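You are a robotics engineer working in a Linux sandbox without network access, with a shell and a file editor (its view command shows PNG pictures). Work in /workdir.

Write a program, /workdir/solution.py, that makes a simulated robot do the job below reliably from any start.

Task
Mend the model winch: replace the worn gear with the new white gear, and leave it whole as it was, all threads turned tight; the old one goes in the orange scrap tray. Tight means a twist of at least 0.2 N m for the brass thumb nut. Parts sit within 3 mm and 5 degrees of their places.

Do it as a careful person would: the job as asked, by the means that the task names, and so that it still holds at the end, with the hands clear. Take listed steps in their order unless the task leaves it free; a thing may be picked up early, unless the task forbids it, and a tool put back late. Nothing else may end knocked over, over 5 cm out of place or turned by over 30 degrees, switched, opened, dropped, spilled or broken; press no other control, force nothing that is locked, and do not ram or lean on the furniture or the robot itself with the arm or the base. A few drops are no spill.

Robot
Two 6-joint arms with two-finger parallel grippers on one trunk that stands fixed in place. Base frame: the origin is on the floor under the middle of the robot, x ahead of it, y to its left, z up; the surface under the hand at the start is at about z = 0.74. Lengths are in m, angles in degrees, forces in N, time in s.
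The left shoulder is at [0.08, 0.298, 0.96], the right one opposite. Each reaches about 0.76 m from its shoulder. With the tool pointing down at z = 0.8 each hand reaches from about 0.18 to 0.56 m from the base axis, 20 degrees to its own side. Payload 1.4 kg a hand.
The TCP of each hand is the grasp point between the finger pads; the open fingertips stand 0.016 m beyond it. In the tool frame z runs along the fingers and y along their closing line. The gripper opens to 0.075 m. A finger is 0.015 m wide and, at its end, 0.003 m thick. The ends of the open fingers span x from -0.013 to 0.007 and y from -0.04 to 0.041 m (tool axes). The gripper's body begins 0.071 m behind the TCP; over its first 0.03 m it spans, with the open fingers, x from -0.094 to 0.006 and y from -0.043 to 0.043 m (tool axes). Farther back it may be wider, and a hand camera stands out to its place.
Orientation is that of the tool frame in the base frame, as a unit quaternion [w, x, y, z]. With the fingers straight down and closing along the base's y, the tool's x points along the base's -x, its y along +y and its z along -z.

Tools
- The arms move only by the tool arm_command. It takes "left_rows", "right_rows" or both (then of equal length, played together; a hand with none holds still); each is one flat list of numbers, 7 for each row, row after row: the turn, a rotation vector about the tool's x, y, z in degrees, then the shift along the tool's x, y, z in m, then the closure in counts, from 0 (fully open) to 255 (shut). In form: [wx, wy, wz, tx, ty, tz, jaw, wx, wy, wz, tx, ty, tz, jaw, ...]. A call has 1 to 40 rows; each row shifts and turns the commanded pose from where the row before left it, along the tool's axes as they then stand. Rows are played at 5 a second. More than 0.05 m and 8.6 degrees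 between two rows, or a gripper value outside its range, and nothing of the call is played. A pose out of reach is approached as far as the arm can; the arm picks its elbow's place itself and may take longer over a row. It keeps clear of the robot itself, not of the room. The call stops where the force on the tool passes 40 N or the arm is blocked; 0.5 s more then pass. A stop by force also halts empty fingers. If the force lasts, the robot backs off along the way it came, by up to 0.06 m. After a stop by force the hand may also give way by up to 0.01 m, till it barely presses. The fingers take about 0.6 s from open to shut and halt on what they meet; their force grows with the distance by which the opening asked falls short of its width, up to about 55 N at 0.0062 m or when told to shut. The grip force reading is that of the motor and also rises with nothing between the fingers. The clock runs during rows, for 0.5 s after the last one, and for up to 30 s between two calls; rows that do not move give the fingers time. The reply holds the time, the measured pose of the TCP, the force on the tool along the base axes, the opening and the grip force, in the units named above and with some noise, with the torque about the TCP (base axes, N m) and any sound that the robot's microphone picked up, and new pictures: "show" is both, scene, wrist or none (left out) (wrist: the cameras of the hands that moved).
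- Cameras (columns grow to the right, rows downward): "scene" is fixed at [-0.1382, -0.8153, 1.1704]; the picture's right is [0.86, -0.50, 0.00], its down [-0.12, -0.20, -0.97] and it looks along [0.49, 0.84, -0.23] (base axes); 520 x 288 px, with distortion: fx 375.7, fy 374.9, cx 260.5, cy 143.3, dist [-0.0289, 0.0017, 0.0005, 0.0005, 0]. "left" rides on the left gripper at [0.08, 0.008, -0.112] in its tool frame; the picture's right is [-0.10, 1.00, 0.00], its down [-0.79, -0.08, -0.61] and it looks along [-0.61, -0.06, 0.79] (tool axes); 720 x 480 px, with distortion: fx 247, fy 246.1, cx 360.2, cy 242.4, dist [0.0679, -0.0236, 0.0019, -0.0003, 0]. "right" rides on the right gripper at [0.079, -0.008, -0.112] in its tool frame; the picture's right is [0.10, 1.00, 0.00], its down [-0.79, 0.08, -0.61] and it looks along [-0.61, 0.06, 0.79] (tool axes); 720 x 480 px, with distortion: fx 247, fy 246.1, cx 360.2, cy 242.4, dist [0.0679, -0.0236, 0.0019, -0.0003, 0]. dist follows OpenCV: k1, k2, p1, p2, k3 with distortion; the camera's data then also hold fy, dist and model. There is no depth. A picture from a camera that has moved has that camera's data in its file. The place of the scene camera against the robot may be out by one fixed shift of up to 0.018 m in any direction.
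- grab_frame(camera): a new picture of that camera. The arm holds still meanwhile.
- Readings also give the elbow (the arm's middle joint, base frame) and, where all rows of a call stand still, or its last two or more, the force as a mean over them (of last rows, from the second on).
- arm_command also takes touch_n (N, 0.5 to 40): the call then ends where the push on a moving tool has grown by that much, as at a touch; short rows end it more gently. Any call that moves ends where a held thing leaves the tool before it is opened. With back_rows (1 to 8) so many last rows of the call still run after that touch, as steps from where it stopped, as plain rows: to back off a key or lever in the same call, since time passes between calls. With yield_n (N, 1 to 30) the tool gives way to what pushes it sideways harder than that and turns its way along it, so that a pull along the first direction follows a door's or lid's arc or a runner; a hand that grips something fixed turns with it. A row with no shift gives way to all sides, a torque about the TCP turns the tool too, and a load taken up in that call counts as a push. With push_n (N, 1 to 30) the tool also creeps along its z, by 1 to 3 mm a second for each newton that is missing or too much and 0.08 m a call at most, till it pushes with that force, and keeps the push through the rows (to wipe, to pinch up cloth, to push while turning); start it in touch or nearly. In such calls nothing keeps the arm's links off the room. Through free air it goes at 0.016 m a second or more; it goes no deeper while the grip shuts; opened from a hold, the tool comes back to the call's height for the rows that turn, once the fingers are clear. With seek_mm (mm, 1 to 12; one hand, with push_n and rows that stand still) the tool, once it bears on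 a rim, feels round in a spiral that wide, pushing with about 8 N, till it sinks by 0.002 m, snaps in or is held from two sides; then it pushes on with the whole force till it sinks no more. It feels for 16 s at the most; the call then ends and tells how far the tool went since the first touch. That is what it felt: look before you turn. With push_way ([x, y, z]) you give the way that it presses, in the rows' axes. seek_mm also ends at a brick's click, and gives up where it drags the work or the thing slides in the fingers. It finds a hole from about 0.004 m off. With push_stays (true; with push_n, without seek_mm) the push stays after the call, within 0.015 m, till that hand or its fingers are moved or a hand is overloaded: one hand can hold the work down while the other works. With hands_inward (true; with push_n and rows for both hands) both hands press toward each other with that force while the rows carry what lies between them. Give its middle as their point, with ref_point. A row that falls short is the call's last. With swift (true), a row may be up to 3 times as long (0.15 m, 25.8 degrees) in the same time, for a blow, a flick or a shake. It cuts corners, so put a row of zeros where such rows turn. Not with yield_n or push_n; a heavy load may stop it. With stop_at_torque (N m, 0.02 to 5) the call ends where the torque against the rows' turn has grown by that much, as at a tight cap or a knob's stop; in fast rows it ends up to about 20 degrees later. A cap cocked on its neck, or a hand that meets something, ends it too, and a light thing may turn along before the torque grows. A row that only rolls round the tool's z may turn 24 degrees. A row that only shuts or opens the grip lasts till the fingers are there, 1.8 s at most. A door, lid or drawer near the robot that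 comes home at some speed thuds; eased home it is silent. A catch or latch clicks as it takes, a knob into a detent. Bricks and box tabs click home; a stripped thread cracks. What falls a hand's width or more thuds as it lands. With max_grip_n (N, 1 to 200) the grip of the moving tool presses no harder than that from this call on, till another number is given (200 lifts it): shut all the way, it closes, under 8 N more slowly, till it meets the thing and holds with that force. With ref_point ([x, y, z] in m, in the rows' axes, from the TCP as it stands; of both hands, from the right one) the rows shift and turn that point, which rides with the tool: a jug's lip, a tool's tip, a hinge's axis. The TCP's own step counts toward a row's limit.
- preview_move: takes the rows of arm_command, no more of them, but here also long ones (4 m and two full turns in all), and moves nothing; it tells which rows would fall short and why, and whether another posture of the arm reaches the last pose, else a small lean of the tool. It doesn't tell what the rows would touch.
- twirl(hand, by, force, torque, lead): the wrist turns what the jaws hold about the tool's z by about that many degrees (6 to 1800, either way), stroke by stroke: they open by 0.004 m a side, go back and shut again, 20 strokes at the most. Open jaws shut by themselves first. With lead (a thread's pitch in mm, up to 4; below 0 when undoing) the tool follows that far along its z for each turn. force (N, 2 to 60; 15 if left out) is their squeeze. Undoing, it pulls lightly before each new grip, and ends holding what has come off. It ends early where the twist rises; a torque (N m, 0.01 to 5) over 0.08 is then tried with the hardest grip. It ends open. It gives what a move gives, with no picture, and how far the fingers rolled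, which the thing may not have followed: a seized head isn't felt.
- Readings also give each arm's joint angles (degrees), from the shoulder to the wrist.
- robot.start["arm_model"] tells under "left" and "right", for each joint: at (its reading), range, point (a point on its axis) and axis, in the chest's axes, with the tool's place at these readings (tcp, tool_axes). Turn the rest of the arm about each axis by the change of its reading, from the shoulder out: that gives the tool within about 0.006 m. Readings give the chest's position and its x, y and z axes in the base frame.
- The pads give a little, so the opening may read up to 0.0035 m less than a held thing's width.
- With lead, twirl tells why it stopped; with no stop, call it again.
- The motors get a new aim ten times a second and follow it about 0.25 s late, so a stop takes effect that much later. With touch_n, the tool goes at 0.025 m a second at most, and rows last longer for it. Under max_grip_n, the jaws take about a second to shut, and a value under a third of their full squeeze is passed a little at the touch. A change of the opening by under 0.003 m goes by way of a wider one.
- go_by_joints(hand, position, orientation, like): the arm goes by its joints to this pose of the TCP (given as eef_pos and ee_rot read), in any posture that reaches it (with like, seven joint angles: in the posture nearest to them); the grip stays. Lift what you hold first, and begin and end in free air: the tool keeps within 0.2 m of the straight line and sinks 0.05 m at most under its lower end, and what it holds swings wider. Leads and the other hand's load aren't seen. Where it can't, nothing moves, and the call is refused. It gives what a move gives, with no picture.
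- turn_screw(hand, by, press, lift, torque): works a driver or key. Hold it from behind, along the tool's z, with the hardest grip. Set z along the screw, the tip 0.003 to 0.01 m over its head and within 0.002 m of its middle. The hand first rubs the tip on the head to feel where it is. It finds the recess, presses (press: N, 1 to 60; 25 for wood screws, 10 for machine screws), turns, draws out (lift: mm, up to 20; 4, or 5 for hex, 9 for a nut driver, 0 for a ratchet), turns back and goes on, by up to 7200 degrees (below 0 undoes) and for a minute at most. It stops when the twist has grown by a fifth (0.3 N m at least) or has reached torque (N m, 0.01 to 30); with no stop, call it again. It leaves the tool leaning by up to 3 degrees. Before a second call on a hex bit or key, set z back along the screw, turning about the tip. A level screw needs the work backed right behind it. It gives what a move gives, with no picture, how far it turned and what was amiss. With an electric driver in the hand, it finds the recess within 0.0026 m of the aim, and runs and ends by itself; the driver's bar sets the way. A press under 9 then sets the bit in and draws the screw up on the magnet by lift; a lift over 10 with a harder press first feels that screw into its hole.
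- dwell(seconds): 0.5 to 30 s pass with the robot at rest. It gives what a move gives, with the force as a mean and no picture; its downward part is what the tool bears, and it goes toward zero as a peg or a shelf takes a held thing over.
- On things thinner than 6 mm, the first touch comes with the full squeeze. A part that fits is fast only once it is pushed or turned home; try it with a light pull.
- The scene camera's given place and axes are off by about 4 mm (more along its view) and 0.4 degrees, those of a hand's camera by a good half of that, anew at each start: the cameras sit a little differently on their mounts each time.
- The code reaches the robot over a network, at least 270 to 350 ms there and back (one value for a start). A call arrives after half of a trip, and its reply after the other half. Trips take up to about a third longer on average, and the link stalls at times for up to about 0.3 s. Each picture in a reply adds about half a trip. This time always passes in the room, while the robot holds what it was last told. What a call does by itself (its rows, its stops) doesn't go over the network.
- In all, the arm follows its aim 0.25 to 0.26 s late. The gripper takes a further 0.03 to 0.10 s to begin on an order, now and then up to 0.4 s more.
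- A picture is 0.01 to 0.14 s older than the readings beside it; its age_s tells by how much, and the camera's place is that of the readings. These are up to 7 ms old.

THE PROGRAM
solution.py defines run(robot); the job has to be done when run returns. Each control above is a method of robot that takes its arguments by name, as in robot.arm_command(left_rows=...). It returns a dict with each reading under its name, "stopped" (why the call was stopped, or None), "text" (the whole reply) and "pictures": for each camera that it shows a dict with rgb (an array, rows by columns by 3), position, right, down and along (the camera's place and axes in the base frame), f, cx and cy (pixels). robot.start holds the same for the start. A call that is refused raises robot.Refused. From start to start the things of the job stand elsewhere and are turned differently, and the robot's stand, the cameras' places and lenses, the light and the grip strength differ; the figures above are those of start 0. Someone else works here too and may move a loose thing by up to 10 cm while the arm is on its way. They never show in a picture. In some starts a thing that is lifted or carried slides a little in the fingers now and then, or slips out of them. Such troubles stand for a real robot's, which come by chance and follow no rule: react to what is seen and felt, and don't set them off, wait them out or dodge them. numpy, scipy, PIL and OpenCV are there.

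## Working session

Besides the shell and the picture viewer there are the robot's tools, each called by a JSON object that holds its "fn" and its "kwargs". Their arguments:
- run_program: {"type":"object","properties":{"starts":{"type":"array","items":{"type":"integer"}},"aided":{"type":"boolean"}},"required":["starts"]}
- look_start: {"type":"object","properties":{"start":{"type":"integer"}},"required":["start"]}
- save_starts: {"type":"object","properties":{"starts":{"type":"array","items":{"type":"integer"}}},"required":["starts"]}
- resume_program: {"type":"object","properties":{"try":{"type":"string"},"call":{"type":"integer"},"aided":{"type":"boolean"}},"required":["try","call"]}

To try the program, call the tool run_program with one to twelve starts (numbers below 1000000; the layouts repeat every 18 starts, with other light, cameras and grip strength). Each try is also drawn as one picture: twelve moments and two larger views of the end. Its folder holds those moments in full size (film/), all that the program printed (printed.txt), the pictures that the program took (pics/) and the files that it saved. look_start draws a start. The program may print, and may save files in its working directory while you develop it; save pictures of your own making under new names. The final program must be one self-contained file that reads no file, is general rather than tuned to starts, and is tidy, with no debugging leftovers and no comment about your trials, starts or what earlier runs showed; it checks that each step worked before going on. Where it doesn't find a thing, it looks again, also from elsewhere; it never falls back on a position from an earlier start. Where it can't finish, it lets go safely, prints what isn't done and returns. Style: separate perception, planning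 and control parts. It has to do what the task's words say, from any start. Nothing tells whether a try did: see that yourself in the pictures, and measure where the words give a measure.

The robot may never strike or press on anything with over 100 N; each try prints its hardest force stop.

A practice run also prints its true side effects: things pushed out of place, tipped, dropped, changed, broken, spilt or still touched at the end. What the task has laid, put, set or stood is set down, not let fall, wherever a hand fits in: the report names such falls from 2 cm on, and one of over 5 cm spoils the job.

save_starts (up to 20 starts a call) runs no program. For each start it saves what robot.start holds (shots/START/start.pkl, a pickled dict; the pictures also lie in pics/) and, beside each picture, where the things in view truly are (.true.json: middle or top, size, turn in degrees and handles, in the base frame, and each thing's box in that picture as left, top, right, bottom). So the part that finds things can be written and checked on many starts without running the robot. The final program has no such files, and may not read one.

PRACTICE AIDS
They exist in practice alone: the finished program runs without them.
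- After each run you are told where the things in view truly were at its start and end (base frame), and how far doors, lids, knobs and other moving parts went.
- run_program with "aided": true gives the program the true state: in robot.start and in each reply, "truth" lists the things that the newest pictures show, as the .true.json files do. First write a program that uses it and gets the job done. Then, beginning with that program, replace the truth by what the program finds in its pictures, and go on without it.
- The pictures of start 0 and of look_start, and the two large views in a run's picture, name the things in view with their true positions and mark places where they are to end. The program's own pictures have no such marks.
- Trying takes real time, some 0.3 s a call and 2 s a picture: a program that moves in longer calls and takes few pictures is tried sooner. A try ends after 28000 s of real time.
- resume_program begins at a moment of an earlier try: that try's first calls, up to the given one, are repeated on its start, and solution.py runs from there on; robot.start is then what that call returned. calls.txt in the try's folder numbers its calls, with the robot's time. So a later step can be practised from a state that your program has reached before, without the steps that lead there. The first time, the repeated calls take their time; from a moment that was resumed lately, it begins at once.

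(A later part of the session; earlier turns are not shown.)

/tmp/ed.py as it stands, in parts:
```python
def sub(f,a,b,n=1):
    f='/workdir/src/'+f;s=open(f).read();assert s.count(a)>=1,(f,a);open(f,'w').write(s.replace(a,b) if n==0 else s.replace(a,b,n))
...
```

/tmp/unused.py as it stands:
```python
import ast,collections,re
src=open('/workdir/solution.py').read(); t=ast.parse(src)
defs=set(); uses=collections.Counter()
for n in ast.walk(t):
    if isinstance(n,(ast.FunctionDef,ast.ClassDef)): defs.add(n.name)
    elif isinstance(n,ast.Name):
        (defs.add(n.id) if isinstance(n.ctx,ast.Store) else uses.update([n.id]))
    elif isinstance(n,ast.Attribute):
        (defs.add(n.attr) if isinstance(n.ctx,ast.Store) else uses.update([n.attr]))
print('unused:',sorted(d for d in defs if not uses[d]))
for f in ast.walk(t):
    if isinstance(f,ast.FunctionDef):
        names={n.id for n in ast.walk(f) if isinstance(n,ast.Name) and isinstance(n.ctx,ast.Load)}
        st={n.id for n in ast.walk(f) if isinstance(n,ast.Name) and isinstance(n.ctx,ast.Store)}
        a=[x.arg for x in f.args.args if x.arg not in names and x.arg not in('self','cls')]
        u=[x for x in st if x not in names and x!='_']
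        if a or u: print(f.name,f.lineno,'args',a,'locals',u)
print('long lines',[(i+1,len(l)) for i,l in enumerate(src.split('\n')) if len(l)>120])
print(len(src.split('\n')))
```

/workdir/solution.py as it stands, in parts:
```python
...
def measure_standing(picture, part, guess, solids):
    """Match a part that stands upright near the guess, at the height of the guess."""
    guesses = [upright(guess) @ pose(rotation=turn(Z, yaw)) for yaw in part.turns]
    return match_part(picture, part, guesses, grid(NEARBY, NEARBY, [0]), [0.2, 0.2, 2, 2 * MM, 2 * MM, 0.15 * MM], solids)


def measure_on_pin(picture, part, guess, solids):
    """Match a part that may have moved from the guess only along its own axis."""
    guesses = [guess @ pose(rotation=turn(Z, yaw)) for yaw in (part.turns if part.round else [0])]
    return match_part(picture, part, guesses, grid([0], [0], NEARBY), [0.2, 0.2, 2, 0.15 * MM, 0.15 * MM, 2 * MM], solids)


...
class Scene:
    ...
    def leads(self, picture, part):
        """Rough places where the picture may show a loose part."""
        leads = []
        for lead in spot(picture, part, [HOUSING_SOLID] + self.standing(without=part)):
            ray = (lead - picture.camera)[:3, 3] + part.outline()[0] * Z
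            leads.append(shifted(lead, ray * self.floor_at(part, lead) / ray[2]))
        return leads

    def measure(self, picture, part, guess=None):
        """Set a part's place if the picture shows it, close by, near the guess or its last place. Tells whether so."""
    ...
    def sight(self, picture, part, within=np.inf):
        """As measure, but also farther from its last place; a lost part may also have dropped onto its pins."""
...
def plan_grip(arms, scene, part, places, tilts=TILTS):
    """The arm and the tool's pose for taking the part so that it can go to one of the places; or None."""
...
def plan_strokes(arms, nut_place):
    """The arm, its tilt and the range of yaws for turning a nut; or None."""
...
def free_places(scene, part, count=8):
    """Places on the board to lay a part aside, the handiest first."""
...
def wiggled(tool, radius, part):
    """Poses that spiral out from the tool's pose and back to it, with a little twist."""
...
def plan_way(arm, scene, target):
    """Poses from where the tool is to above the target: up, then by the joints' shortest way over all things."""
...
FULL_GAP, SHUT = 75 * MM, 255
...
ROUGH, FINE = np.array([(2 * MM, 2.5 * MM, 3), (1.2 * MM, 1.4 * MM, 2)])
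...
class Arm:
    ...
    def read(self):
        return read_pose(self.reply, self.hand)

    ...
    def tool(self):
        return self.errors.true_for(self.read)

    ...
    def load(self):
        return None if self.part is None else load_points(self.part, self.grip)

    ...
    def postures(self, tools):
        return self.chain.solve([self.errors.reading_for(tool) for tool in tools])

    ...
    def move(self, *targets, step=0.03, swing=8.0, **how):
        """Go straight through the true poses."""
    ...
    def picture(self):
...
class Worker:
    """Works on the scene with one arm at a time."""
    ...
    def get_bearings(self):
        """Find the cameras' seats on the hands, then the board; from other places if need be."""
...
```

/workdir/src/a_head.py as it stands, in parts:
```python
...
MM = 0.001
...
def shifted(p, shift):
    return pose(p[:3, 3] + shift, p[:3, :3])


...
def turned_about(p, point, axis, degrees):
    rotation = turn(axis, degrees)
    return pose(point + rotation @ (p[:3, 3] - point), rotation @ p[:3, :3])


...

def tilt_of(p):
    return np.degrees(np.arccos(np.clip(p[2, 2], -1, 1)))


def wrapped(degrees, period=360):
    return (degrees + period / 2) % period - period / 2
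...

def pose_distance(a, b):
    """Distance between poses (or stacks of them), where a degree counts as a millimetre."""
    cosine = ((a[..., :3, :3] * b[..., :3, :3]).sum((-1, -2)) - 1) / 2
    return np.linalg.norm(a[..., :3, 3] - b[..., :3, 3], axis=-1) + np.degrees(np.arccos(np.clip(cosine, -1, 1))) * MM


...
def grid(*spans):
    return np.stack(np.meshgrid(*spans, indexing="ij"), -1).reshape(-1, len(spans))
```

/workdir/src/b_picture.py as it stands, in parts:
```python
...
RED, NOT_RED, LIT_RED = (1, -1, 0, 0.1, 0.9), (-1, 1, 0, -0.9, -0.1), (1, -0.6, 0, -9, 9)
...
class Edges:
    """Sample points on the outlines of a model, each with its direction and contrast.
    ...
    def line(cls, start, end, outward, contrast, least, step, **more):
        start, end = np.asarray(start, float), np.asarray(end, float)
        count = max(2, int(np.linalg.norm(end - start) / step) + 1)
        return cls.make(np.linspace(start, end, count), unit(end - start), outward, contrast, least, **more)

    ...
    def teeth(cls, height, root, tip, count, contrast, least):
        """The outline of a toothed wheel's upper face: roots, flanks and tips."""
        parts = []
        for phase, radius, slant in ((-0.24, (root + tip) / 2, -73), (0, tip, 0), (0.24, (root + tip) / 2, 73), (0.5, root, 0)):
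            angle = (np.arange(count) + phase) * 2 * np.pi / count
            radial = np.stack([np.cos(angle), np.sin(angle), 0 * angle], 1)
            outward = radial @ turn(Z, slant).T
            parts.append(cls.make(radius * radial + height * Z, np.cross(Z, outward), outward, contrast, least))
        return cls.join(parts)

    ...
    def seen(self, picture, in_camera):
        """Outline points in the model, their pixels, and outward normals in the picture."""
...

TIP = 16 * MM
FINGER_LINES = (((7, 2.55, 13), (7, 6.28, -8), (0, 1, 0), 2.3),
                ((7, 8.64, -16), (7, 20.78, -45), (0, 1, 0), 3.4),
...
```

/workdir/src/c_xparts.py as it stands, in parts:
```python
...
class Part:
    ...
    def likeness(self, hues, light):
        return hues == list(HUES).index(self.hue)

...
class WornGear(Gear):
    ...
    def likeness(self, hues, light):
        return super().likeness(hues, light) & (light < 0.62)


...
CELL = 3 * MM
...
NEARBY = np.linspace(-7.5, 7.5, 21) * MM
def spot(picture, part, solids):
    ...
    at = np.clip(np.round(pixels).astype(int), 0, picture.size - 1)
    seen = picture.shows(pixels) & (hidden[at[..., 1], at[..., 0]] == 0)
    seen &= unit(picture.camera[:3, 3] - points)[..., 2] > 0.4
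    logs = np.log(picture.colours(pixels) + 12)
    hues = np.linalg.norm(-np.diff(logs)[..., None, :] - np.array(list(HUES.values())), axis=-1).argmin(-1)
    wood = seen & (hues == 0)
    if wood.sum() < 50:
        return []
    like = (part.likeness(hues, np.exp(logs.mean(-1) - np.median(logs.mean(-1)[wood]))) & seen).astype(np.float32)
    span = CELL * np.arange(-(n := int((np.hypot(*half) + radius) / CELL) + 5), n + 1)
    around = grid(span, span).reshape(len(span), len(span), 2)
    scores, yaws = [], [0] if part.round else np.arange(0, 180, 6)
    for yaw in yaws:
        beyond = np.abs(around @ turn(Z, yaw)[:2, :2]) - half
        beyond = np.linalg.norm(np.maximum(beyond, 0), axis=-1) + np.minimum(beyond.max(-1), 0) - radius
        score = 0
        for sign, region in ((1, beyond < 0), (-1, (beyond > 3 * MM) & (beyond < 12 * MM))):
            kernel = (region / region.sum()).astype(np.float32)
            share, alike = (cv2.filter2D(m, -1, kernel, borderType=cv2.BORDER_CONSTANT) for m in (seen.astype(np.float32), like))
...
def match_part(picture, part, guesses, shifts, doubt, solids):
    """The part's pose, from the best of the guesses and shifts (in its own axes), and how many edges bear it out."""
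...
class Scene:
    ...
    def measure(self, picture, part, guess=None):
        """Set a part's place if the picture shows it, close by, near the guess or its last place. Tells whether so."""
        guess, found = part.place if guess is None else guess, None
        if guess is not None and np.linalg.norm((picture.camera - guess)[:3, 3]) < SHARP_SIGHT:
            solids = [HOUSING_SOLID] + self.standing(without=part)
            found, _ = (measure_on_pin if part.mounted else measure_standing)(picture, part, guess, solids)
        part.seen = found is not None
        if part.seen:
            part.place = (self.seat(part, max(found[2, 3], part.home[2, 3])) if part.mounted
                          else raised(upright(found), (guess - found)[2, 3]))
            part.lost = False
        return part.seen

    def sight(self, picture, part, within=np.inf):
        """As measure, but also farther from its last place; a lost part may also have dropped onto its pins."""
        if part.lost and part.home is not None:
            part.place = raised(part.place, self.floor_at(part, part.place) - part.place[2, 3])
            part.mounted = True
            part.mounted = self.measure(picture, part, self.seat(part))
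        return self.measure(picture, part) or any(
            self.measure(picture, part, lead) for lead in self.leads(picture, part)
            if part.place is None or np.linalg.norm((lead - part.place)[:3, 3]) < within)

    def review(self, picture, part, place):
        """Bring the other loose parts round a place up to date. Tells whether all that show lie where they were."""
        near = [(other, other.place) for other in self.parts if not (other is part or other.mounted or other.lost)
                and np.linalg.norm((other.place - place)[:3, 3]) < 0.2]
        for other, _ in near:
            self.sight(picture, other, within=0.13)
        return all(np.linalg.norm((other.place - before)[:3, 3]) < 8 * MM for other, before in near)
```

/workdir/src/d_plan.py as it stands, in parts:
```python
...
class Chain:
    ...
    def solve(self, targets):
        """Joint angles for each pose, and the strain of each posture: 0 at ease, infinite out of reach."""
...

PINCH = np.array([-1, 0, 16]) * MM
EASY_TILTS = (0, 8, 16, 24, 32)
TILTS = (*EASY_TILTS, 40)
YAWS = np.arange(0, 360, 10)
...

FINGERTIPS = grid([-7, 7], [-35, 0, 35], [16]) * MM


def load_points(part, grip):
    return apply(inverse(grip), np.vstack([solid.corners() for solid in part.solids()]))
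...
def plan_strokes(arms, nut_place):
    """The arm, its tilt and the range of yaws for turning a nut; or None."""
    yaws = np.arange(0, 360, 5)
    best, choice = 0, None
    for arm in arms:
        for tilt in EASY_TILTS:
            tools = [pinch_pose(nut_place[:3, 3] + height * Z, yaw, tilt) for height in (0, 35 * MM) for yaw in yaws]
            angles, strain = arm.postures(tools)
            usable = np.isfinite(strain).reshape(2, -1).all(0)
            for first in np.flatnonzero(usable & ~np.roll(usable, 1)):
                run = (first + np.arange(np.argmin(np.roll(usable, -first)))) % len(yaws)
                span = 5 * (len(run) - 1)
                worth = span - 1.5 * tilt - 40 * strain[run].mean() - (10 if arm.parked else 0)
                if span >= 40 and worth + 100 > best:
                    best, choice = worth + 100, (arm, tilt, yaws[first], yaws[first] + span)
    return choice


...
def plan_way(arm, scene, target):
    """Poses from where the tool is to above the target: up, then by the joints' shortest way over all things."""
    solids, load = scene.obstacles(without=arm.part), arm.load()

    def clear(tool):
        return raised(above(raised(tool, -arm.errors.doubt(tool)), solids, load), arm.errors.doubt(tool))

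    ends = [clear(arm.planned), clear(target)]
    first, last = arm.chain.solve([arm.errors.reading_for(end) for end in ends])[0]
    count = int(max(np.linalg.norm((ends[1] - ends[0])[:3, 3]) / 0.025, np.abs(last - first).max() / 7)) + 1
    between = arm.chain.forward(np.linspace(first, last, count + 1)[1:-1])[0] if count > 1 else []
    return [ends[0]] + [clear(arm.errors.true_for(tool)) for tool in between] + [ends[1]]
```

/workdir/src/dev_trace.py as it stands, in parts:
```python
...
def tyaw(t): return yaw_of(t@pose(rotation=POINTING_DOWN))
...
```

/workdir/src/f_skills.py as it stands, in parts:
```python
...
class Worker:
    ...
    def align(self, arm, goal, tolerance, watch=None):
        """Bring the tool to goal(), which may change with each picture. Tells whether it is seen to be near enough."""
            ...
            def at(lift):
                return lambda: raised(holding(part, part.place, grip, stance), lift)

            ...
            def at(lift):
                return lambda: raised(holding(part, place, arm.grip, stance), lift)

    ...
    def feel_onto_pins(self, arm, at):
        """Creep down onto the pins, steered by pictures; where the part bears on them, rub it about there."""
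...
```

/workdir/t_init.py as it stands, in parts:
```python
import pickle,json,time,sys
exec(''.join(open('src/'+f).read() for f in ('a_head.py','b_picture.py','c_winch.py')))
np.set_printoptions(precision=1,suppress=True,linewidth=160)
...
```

```bash
cd /workdir; nproc; free -g | head -2; ls runs | tr '\n' ' '; du -sh runs; df -h /workdir | tail -1; cat src/dev_slip.py; cat src/dev_trace.py | head -100
```

```text
2
               total        used        free      shared  buff/cache   available
Mem:               3           0           3           0           0           3
002_start0 003_start0 004_start11 004_start8 005_start8 008_start8 009_start8 010_start8 011_start8 012_start1 012_start10 012_start12 012_start3 012_start5 013_start8 014_start0 014_start13 014_start4 015_start0 015_start13 015_start17 015_start3 015_start4 016_start17 017_start0 017_start11 017_start13 017_start17 017_start4 018_start0 019_start0 020_start19 020_start20 020_start21 020_start22 020_start24 020_start25 020_start27 020_start28 020_start30 020_start32 020_start33 020_start34 021_start19 022_start54 022_start55 022_start56 022_start57 022_start58 022_start59 022_start60 022_start61 022_start62 022_start63 022_start64 022_start65 023_start66 023_start67 023_start68 023_start69 023_start70 023_start71 023_start76 023_start79 024_start72 024_start73 024_start74 024_start75 024_start77 024_start78 024_start80 024_start82 024_start83 024_start84 024_start85 024_start89 11G	runs
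/dev/vda        252G   13G   69G  16% /

import random as _rnd
_S={'done':set(),'last':None,'arm':None}
_play2=Arm.play
def play(s,*a,**k):
    _S['arm']=s
    if s.part is not _S['last']: _S['last']=s.part;_S['path']=0;_S['at']=_rnd.uniform(35,110)*MM
    return _play2(s,*a,**k)
Arm.play=play
def _cmd(self,**k):
    s=_S['arm'];real=Logged.__getattr__(self,'arm_command');p=s.part
    if p is not None and _T['k'] not in _S['done']:
        key=s.hand+'_rows';rows=np.array(k[key]).reshape(-1,7);path=_S['path']+np.cumsum(np.linalg.norm(rows[:,3:6],axis=1));_S['path']=path[-1]
        if path[-1]>_S['at']:
            i=int(np.argmax(path>_S['at']));_S['done'].add(_T['k'])
            rows=np.vstack([rows[:i+5],np.tile([0,0,0,0,0,0,255],(6,1))])[:i+6];rows[i:i+3,6]=255*(1-(p.width+6*MM)/FULL_GAP)
            r=real(**{**k,key:[float(x) for x in rows[:40].ravel()]});tr('INJECT',p.name,'path %.0f'%(_S['at']*1e3),mm(p.place))
            return {**r,'stopped':'injected'}
    return real(**k)
Logged.arm_command=_cmd
def screw_down(w,n): pass
def check_scrap(w,n): pass

import time as _time, traceback as _tb
RESUME=None  # (folder, step index)
_T={'f':None,'r':None,'d':0,'t':0}
TRUE_NAME={'first thumb nut':'brass thumb nut','second thumb nut':'brass thumb nut','drum':'winch drum','scrap tray':'orange scrap tray'}
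def tyaw(t): return yaw_of(t@pose(rotation=POINTING_DOWN))
def tr(*a):
    _T['f'].write('%d %.0fs %s%s\n'%(_T['r'].n,_T['t'],' '*_T['d'],' '.join(str(x) for x in a)));_T['f'].flush()
def mm(p): return '(%.1f %.1f %.1f)'%tuple(p[:3,3]*1e3) if p is not None else None
def _wrap(cls,name,enter=None,leave=None):
    f=getattr(cls,name)
    def g(s,*a,**k):
        if enter: tr(name,enter(s,*a,**k))
        _T['d']+=bool(enter)
        try: out=f(s,*a,**k)
        except Trouble as t:
            if not getattr(t,'told',0): t.told=1;tr('TROUBLE',t);print('TROUBLE',_T['r'].n,t)
            raise
        finally: _T['d']-=bool(enter)
        if leave: tr('=',name,leave(s,out,*a,**k))
        return out
    setattr(cls,name,g)
def _tru(arm,part):
    T=arm.reply.get('truth') or []
    for t in T:
        if t['name']=='winch repair board' and 'centre' in t: _T['O']=np.array([t['centre'][0]+.04,t['centre'][1],.753])
    c=[((np.array(t['centre'])-_T['O']-part.height/2*Z)*1e3,t) for t in T if t['name']==TRUE_NAME.get(part.name,part.name) and 'centre' in t and 'O' in _T]
    if not c or part.place is None: return ''
    c,t=min(c,key=lambda c:np.linalg.norm(c[0]-part.place[:3,3]*1e3));return 'true(%.0f %.0f %.0f y%.0f t%.0f)'%(*c,t['yaw'],t['tilt'])
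def _st(arm):
    t=arm.tool;r=arm.reply
    return '%s %s y%.0f t%.0f gap %.1f F%s M%.2f'%(arm.hand[0],mm(t),tyaw(t),180-tilt_of(t),arm.gap*1e3,r[arm.hand+'_ft_force'],arm.twist())
def _pt(arm,part): return '%s %s y%.1f t%.1f %s'%(part.name[:6],mm(part.place),yaw_of(part.place),tilt_of(part.place),_tru(arm,part)) if part.place is not None else part.name+' ?'
_lc=locate_camera
def locate_camera(p,*a):
    c,f=_lc(p,*a);p.fit=f;return c,f
_fe=fit_edges
def fit_edges(p,*a):
    f=_fe(p,*a);p.last=f;return f
_T['mp']=['','','']
_mp=match_part
def match_part(p,*a):
    o=_mp(p,*a);_T['mp']=_T['mp'][-2:]+['%d/%d'%(p.last.matched,p.last.expected)];return o
_look=Worker.look
def look(s,arm):
    b=arm.tool;p=_look(s,arm);_T['arm']=arm;_T['t']=arm.reply['time_s']
    _T['r'].note('look',p.camera@inverse(arm.mount),arm.mount,arm.hand,{q.name:(q.place,q.mounted) for q in s.scene.parts},s.scene.housing,arm.part and arm.part.name,arm.grip)
    o=offset_between(b,arm.tool)
    tr('look',_st(arm),'fit %d/%d'%(p.fit.matched,p.fit.expected),'' if p.located else 'UNLOCATED','jump %.1fmm %.1fd'%(np.linalg.norm(o[3:])*1e3,np.linalg.norm(o[:3])),*([_pt(arm,arm.part),' '.join(_T['mp'])] if arm.part else []))
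    return p
Worker.look=look
_play=Arm.play
def play(s,aims,*a,**k):
    try: return _play(s,aims,*a,**k)
    finally:
        _T['t']=s.reply['time_s'];e=[x for x in extra(s.reply) if x.strip() and 'picture' not in x]
        if e: tr('REPLY',_st(s),' | '.join(e)[:300])
Arm.play=play
_wrap(Scene,'measure',leave=lambda s,o,p,part,g=None:('%s %s %d/%d'%(o,_pt(_T['arm'],part),p.last.matched,p.last.expected)))
_wrap(Worker,'find',lambda s,p:p.name)
_wrap(Worker,'park',leave=None)
_wrap(Worker,'travel',lambda s,a,t,**k:'%s %s y%.0f t%.0f'%(a.hand,mm(t),tyaw(t),180-tilt_of(t)))
_wrap(Worker,'align',leave=lambda s,o,a,g,t,w=None:'%s of %s'%(a.misses(g())*[1e3,1e3,1],t*[1e3,1e3,1]))
_wrap(Worker,'take',lambda s,p,pl:p.name)
_wrap(Worker,'lower',lambda s,a,g,w:mm(g()),lambda s,o,a,*_:'lacks %.1f %s'%(o*1e3,_st(a)))
_wrap(Worker,'feel_onto_pins',lambda s,a,at:mm(s.scene.seat(a.part)),lambda s,o,*_:o)
_wrap(Worker,'free_hands',lambda s:'')
_wrap(Worker,'set_down',lambda s,a,*_:a.part.name)
_wrap(Worker,'thread',lambda s,a,*_:a.part.name)
_wrap(NutTurner,'__init__',lambda s,w,n,way:'%s %d'%(n.name,way),lambda s,o,*_:'%s tilt %d %d..%d'%(s.arm.hand,s.tilt,s.first,s.last))
_wrap(NutTurner,'turn',leave=lambda s,o,*a,**k:'%s turns %.2f rise %.1f %s'%(a,s.turns,s.rise*1e3,_st(s.arm)))
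import copy as _cp
def _state(w):
    return _cp.deepcopy(dict(housing=w.scene.housing,parts=[p.__dict__ for p in w.scene.parts],
        arms=[{k:(v.__dict__ if k=='errors' else _pack({x:y for x,y in v.items() if x!='pictures'}) if k=='reply' else v) for k,v in a.__dict__.items() if k not in('robot','chain')} for a in w.arms]))
def _restore(w,st):
    w.scene.housing=st['housing']
    for p,d in zip(w.scene.parts,st['parts']): p.__dict__.update(d)
    for a,d in zip(w.arms,st['arms']): a.errors.__dict__.update(d.pop('errors'));a.__dict__.update(d)
_see=see_through
_T['k']=0
def see_through(w,step,part):
    k=_T['k'];_T['k']+=1
    if RESUME and k<RESUME[1]: return
    if RESUME and k==RESUME[1]:
        n=[e for e in stream('/workdir/runs/'+RESUME[0]) if e[0]=='note' and e[2]=='state' and e[3]==k][0];_restore(w,n[4]);_T['r'].n=n[1]
        while _T['r'].k<n[1]: _T['r'].put('call','skipped',{},{});_T['r'].k+=1
    _T['r'].note('state',k,_state(w));tr('STEP',k,step.__name__,part.name);_see(w,step,part)
_run=run
def run(robot):
    robot=Logged(robot,(RESUME[0],0) if RESUME else None);robot.k=0;_T['r']=robot;_T['f']=open('trace.txt','w');t0=_time.time()
    if RESUME: Worker.get_bearings=lambda s:None
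    try: _run(robot)
    finally: robot.dump();print('calls',robot.n,'robot time',_T['t'],'real %.0f cpu %.0f'%(_time.time()-t0,_time.process_time()))
```

```bash
cd /workdir; cp -r src old/src_024; cat /tmp/ed.py; for n in 247 644 715 743 749 926 1112 1475 1599 1674; do sed -n ${n}p solution.py; done
```

```text
def sub(f,a,b,n=1):
    f='/workdir/src/'+f;s=open(f).read();assert s.count(a)>=1,(f,a);open(f,'w').write(s.replace(a,b) if n==0 else s.replace(a,b,n))
def between(f,a,b,new):
    f='/workdir/src/'+f;s=open(f).read();i=s.index(a);j=s.index(b,i+1) if b else len(s);open(f,'w').write(s[:i]+new+s[j:])
        for phase, radius, slant in ((-0.24, (root + tip) / 2, -73), (0, tip, 0), (0.24, (root + tip) / 2, 73), (0.5, root, 0)):
        flanks = [Edges.line(side * cord.radius + Z * cord.bottom, side * cord.radius + Z * cord.top, side, NOT_RED, 0.15, 2 * MM)
            share, alike = (cv2.filter2D(m, -1, kernel, borderType=cv2.BORDER_CONSTANT) for m in (seen.astype(np.float32), like))
    return match_part(picture, part, guesses, grid(NEARBY, NEARBY, [0]), [0.2, 0.2, 2, 2 * MM, 2 * MM, 0.15 * MM], solids)
    return match_part(picture, part, guesses, grid([0], [0], NEARBY), [0.2, 0.2, 2, 0.15 * MM, 0.15 * MM, 2 * MM], solids)
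            step = np.linalg.solve(slopes @ slopes.transpose(0, 2, 1) + 1e-3 * np.eye(6), slopes @ miss[..., None])[..., 0]
    return [shifted(turned_about(tool, tool[:3, 3], Z, twist * r * np.sin(1.67 * a)), r * np.array([np.cos(a), np.sin(a), 0]))
            elif self.scene.review(picture, part, part.place) and np.linalg.norm((part.place - expected)[:3, 3]) < 6 * MM:
        if not any(self.align(arm, at(part.pin_top + 9 * MM), ROUGH) and self.feel_onto_pins(arm, at) for _ in range(3)):
        done = arm.move(*tools, gap=None if arm.jaw == SHUT else 0, max_grip_n=grip, swing=25, swift=pace > 8, rest=rest)
```

```bash
cd /workdir; cat > /tmp/tidy.py <<'E'
import sys; sys.path.insert(0,'/tmp')
from ed import *
sub('a_head.py','''def tilt_of(p):
    return np.degrees(np.arccos(np.clip(p[2, 2], -1, 1)))


''','')
sub('a_head.py','''    return np.linalg.norm(a[..., :3, 3] - b[..., :3, 3], axis=-1) + np.degrees(np.arccos(np.clip(cosine, -1, 1))) * MM''',
'''    degrees = np.degrees(np.arccos(np.clip(cosine, -1, 1)))
    return np.linalg.norm(a[..., :3, 3] - b[..., :3, 3], axis=-1) + degrees * MM''')
sub('b_picture.py','''        parts = []
        for phase, radius, slant in ((-0.24, (root + tip) / 2, -73), (0, tip, 0), (0.24, (root + tip) / 2, 73), (0.5, root, 0)):''',
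'''        parts, flank = [], (root + tip) / 2
        for phase, radius, slant in ((-0.24, flank, -73), (0, tip, 0), (0.24, flank, 73), (0.5, root, 0)):''')
sub('c_winch.py','TIP = 16 * MM\n','') if 'TIP = 16 * MM\n' in open('/workdir/src/c_winch.py').read() else sub('b_picture.py','TIP = 16 * MM\n','')
sub('c_xparts.py','''        flanks = [Edges.line(side * cord.radius + Z * cord.bottom, side * cord.radius + Z * cord.top, side, NOT_RED, 0.15, 2 * MM)
''','''        flanks = [Edges.line(side * cord.radius + Z * cord.bottom, side * cord.radius + Z * cord.top,
                             side, NOT_RED, 0.15, 2 * MM)
''')
sub('c_xparts.py','''            share, alike = (cv2.filter2D(m, -1, kernel, borderType=cv2.BORDER_CONSTANT) for m in (seen.astype(np.float32), like))
''','''            share, alike = (cv2.filter2D(mask.astype(np.float32), -1, kernel, borderType=cv2.BORDER_CONSTANT)
                            for mask in (seen, like))
''')
sub('c_xparts.py','''    like = (part.likeness(hues, np.exp(logs.mean(-1) - np.median(logs.mean(-1)[wood]))) & seen).astype(np.float32)
    span = CELL * np.arange(-(n := int((np.hypot(*half) + radius) / CELL) + 5), n + 1)
''','''    like = part.likeness(hues, np.exp(logs.mean(-1) - np.median(logs.mean(-1)[wood]))) & seen
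    cells = int((np.hypot(*half) + radius) / CELL) + 5
    span = CELL * np.arange(-cells, cells + 1)
''')
sub('c_xparts.py','''    return match_part(picture, part, guesses, grid(NEARBY, NEARBY, [0]), [0.2, 0.2, 2, 2 * MM, 2 * MM, 0.15 * MM], solids)''',
'''    doubt = [0.2, 0.2, 2, 2 * MM, 2 * MM, 0.15 * MM]
    return match_part(picture, part, guesses, grid(NEARBY, NEARBY, [0]), doubt, solids)''')
sub('c_xparts.py','''    return match_part(picture, part, guesses, grid([0], [0], NEARBY), [0.2, 0.2, 2, 0.15 * MM, 0.15 * MM, 2 * MM], solids)''',
'''    doubt = [0.2, 0.2, 2, 0.15 * MM, 0.15 * MM, 2 * MM]
    return match_part(picture, part, guesses, grid([0], [0], NEARBY), doubt, solids)''')
sub('d_plan.py','''            step = np.linalg.solve(slopes @ slopes.transpose(0, 2, 1) + 1e-3 * np.eye(6), slopes @ miss[..., None])[..., 0]
''','''            normal = slopes @ slopes.transpose(0, 2, 1) + 1e-3 * np.eye(6)
            step = np.linalg.solve(normal, slopes @ miss[..., None])[..., 0]
''')
sub('d_plan.py','''    return [shifted(turned_about(tool, tool[:3, 3], Z, twist * r * np.sin(1.67 * a)), r * np.array([np.cos(a), np.sin(a), 0]))
''','''    return [shifted(turned_about(tool, tool[:3, 3], Z, twist * r * np.sin(1.67 * a)),
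                    r * np.array([np.cos(a), np.sin(a), 0]))
''')
sub('d_plan.py','''            angles, strain = arm.postures(tools)
            usable''','''            strain = arm.postures(tools)[1]
            usable''')
sub('d_plan.py','''FINGERTIPS = grid([-7, 7], [-35, 0, 35], [16]) * MM


''','')
sub('d_plan.py','''PINCH = np.array([-1, 0, 16]) * MM
''','''PINCH = np.array([-1, 0, 16]) * MM
FINGERTIPS = grid([-7, 7], [-35, 0, 35], [16]) * MM
''')
sub('f_skills.py','''            elif self.scene.review(picture, part, part.place) and np.linalg.norm((part.place - expected)[:3, 3]) < 6 * MM:
''','''            elif self.scene.review(picture, part, part.place) and apart(part.place, expected) < 6 * MM:
''')
sub('f_skills.py','''        if not any(self.align(arm, at(part.pin_top + 9 * MM), ROUGH) and self.feel_onto_pins(arm, at) for _ in range(3)):
''','''        over_pins = at(part.pin_top + 9 * MM)
        if not any(self.align(arm, over_pins, ROUGH) and self.feel_onto_pins(arm, at) for _ in range(3)):
''')
sub('f_skills.py','''        done = arm.move(*tools, gap=None if arm.jaw == SHUT else 0, max_grip_n=grip, swing=25, swift=pace > 8, rest=rest)
''','''        gap = None if arm.jaw == SHUT else 0
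        done = arm.move(*tools, gap=gap, max_grip_n=grip, swing=25, swift=pace > 8, rest=rest)
''')
sub('a_head.py','''def pose_distance(a, b):''','''def apart(a, b):
    """Distance between the origins of poses (or stacks of them)."""
    return np.linalg.norm(a[..., :3, 3] - b[..., :3, 3], axis=-1)


def pose_distance(a, b):''')
sub('a_head.py','''    degrees = np.degrees(np.arccos(np.clip(cosine, -1, 1)))
    return np.linalg.norm(a[..., :3, 3] - b[..., :3, 3], axis=-1) + degrees * MM''','''    return apart(a, b) + np.degrees(np.arccos(np.clip(cosine, -1, 1))) * MM''')
sub('c_xparts.py','np.linalg.norm((picture.camera - guess)[:3, 3])','apart(picture.camera, guess)')
sub('c_xparts.py','np.linalg.norm((lead - part.place)[:3, 3])','apart(lead, part.place)')
sub('c_xparts.py','np.linalg.norm((other.place - place)[:3, 3])','apart(other.place, place)')
sub('c_xparts.py','np.linalg.norm((other.place - before)[:3, 3])','apart(other.place, before)')
sub('d_plan.py','np.linalg.norm((ends[1] - ends[0])[:3, 3])','apart(*ends)')
sub('dev_trace.py','def tyaw(t)','def tilt_of(p): return np.degrees(np.arccos(np.clip(p[2, 2], -1, 1)))\ndef tyaw(t)')
E
python3 /tmp/tidy.py && ./mk.sh && python3 /tmp/unused.py && python3 -c "import solution" && grep -n "\[:3, 3\])" solution.py | grep norm; grep -n "\bapart\b" solution.py
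```

```text
unused: ['_', '__init__']
likeness 580 args ['light'] locals []
long lines []
1830
93:def apart(a, b):
101:    return apart(a, b) + np.degrees(np.arccos(np.clip(cosine, -1, 1))) * MM
105:    """Poses on the straight way from a to b, without a, no more than step and swing apart."""
855:        if guess is not None and apart(picture.camera, guess) < SHARP_SIGHT:
873:            if part.place is None or apart(lead, part.place) < within)
878:                and apart(other.place, place) < 0.2]
881:        return all(apart(other.place, before) < 8 * MM for other, before in near)
1130:    count = int(max(apart(*ends) / 0.025, np.abs(last - first).max() / 7)) + 1
1480:            elif self.scene.review(picture, part, part.place) and apart(part.place, expected) < 6 * MM:
```

```bash
cd /workdir; ls shots | head -60 | tr '\n' ' '; cat > /tmp/smoke.py <<'E'
import sys,pickle,numpy as np
sys.path.insert(0,'/workdir')
from solution import *
class R:
    class Refused(Exception): pass
r=R(); r.start=pickle.load(open('/workdir/shots/12/start.pkl','rb'))
w=Worker(r); w.get_bearings(); print(list(w.views))
for p in (w.scene.white,w.scene.tray):
    for v in w.views.values():
        l=w.scene.leads(v,p); print(p.name,[np.round(x[:3,3]*1e3) for x in l], w.scene.sight(v,p))
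        if l and p.place is None: p.place=l[0]
print(plan_strokes(w.arms,w.scene.nuts[0].place)[1:])
a,t=plan_grip(w.arms,w.scene,w.scene.bar,free_places(w.scene,w.scene.bar)); print(a.hand,len(plan_way(a,w.scene,t)),len(wiggled(t,.002,w.scene.bar)))
v=list(w.views.values())[0]
print(w.scene.review(v,w.scene.bar,w.scene.bar.place), w.scene.measure(v,w.scene.nuts[0]), w.scene.measure(v,w.scene.drum), measure_on_pin(v,w.scene.drum,w.scene.drum.place,[])[1], measure_standing(v,w.scene.white,w.scene.white.place,[])[1])
E
python3 /tmp/smoke.py
```

```text
0 1 10 11 12 13 14 15 16 17 18 19 2 20 21 22 23 24 25 26 27 28 29 3 30 31 32 33 34 35 36 37 38 39 4 40 41 42 43 44 45 46 47 48 49 5 50 51 52 53 6 7 8 9 ['left', 'right']
white gear [array([-151.,  -86.,    0.]), array([-201., -218.,  -13.])] False
white gear [array([-151.,  -86.,    0.]), array([  94., -412.,  -13.]), array([-202.,  162.,  -13.])] False
scrap tray [array([  17., -182.,    0.])] False
scrap tray [array([  14., -182.,    0.])] False
(0, np.int64(225), np.int64(460))
left 12 24
True False False 20 115
```

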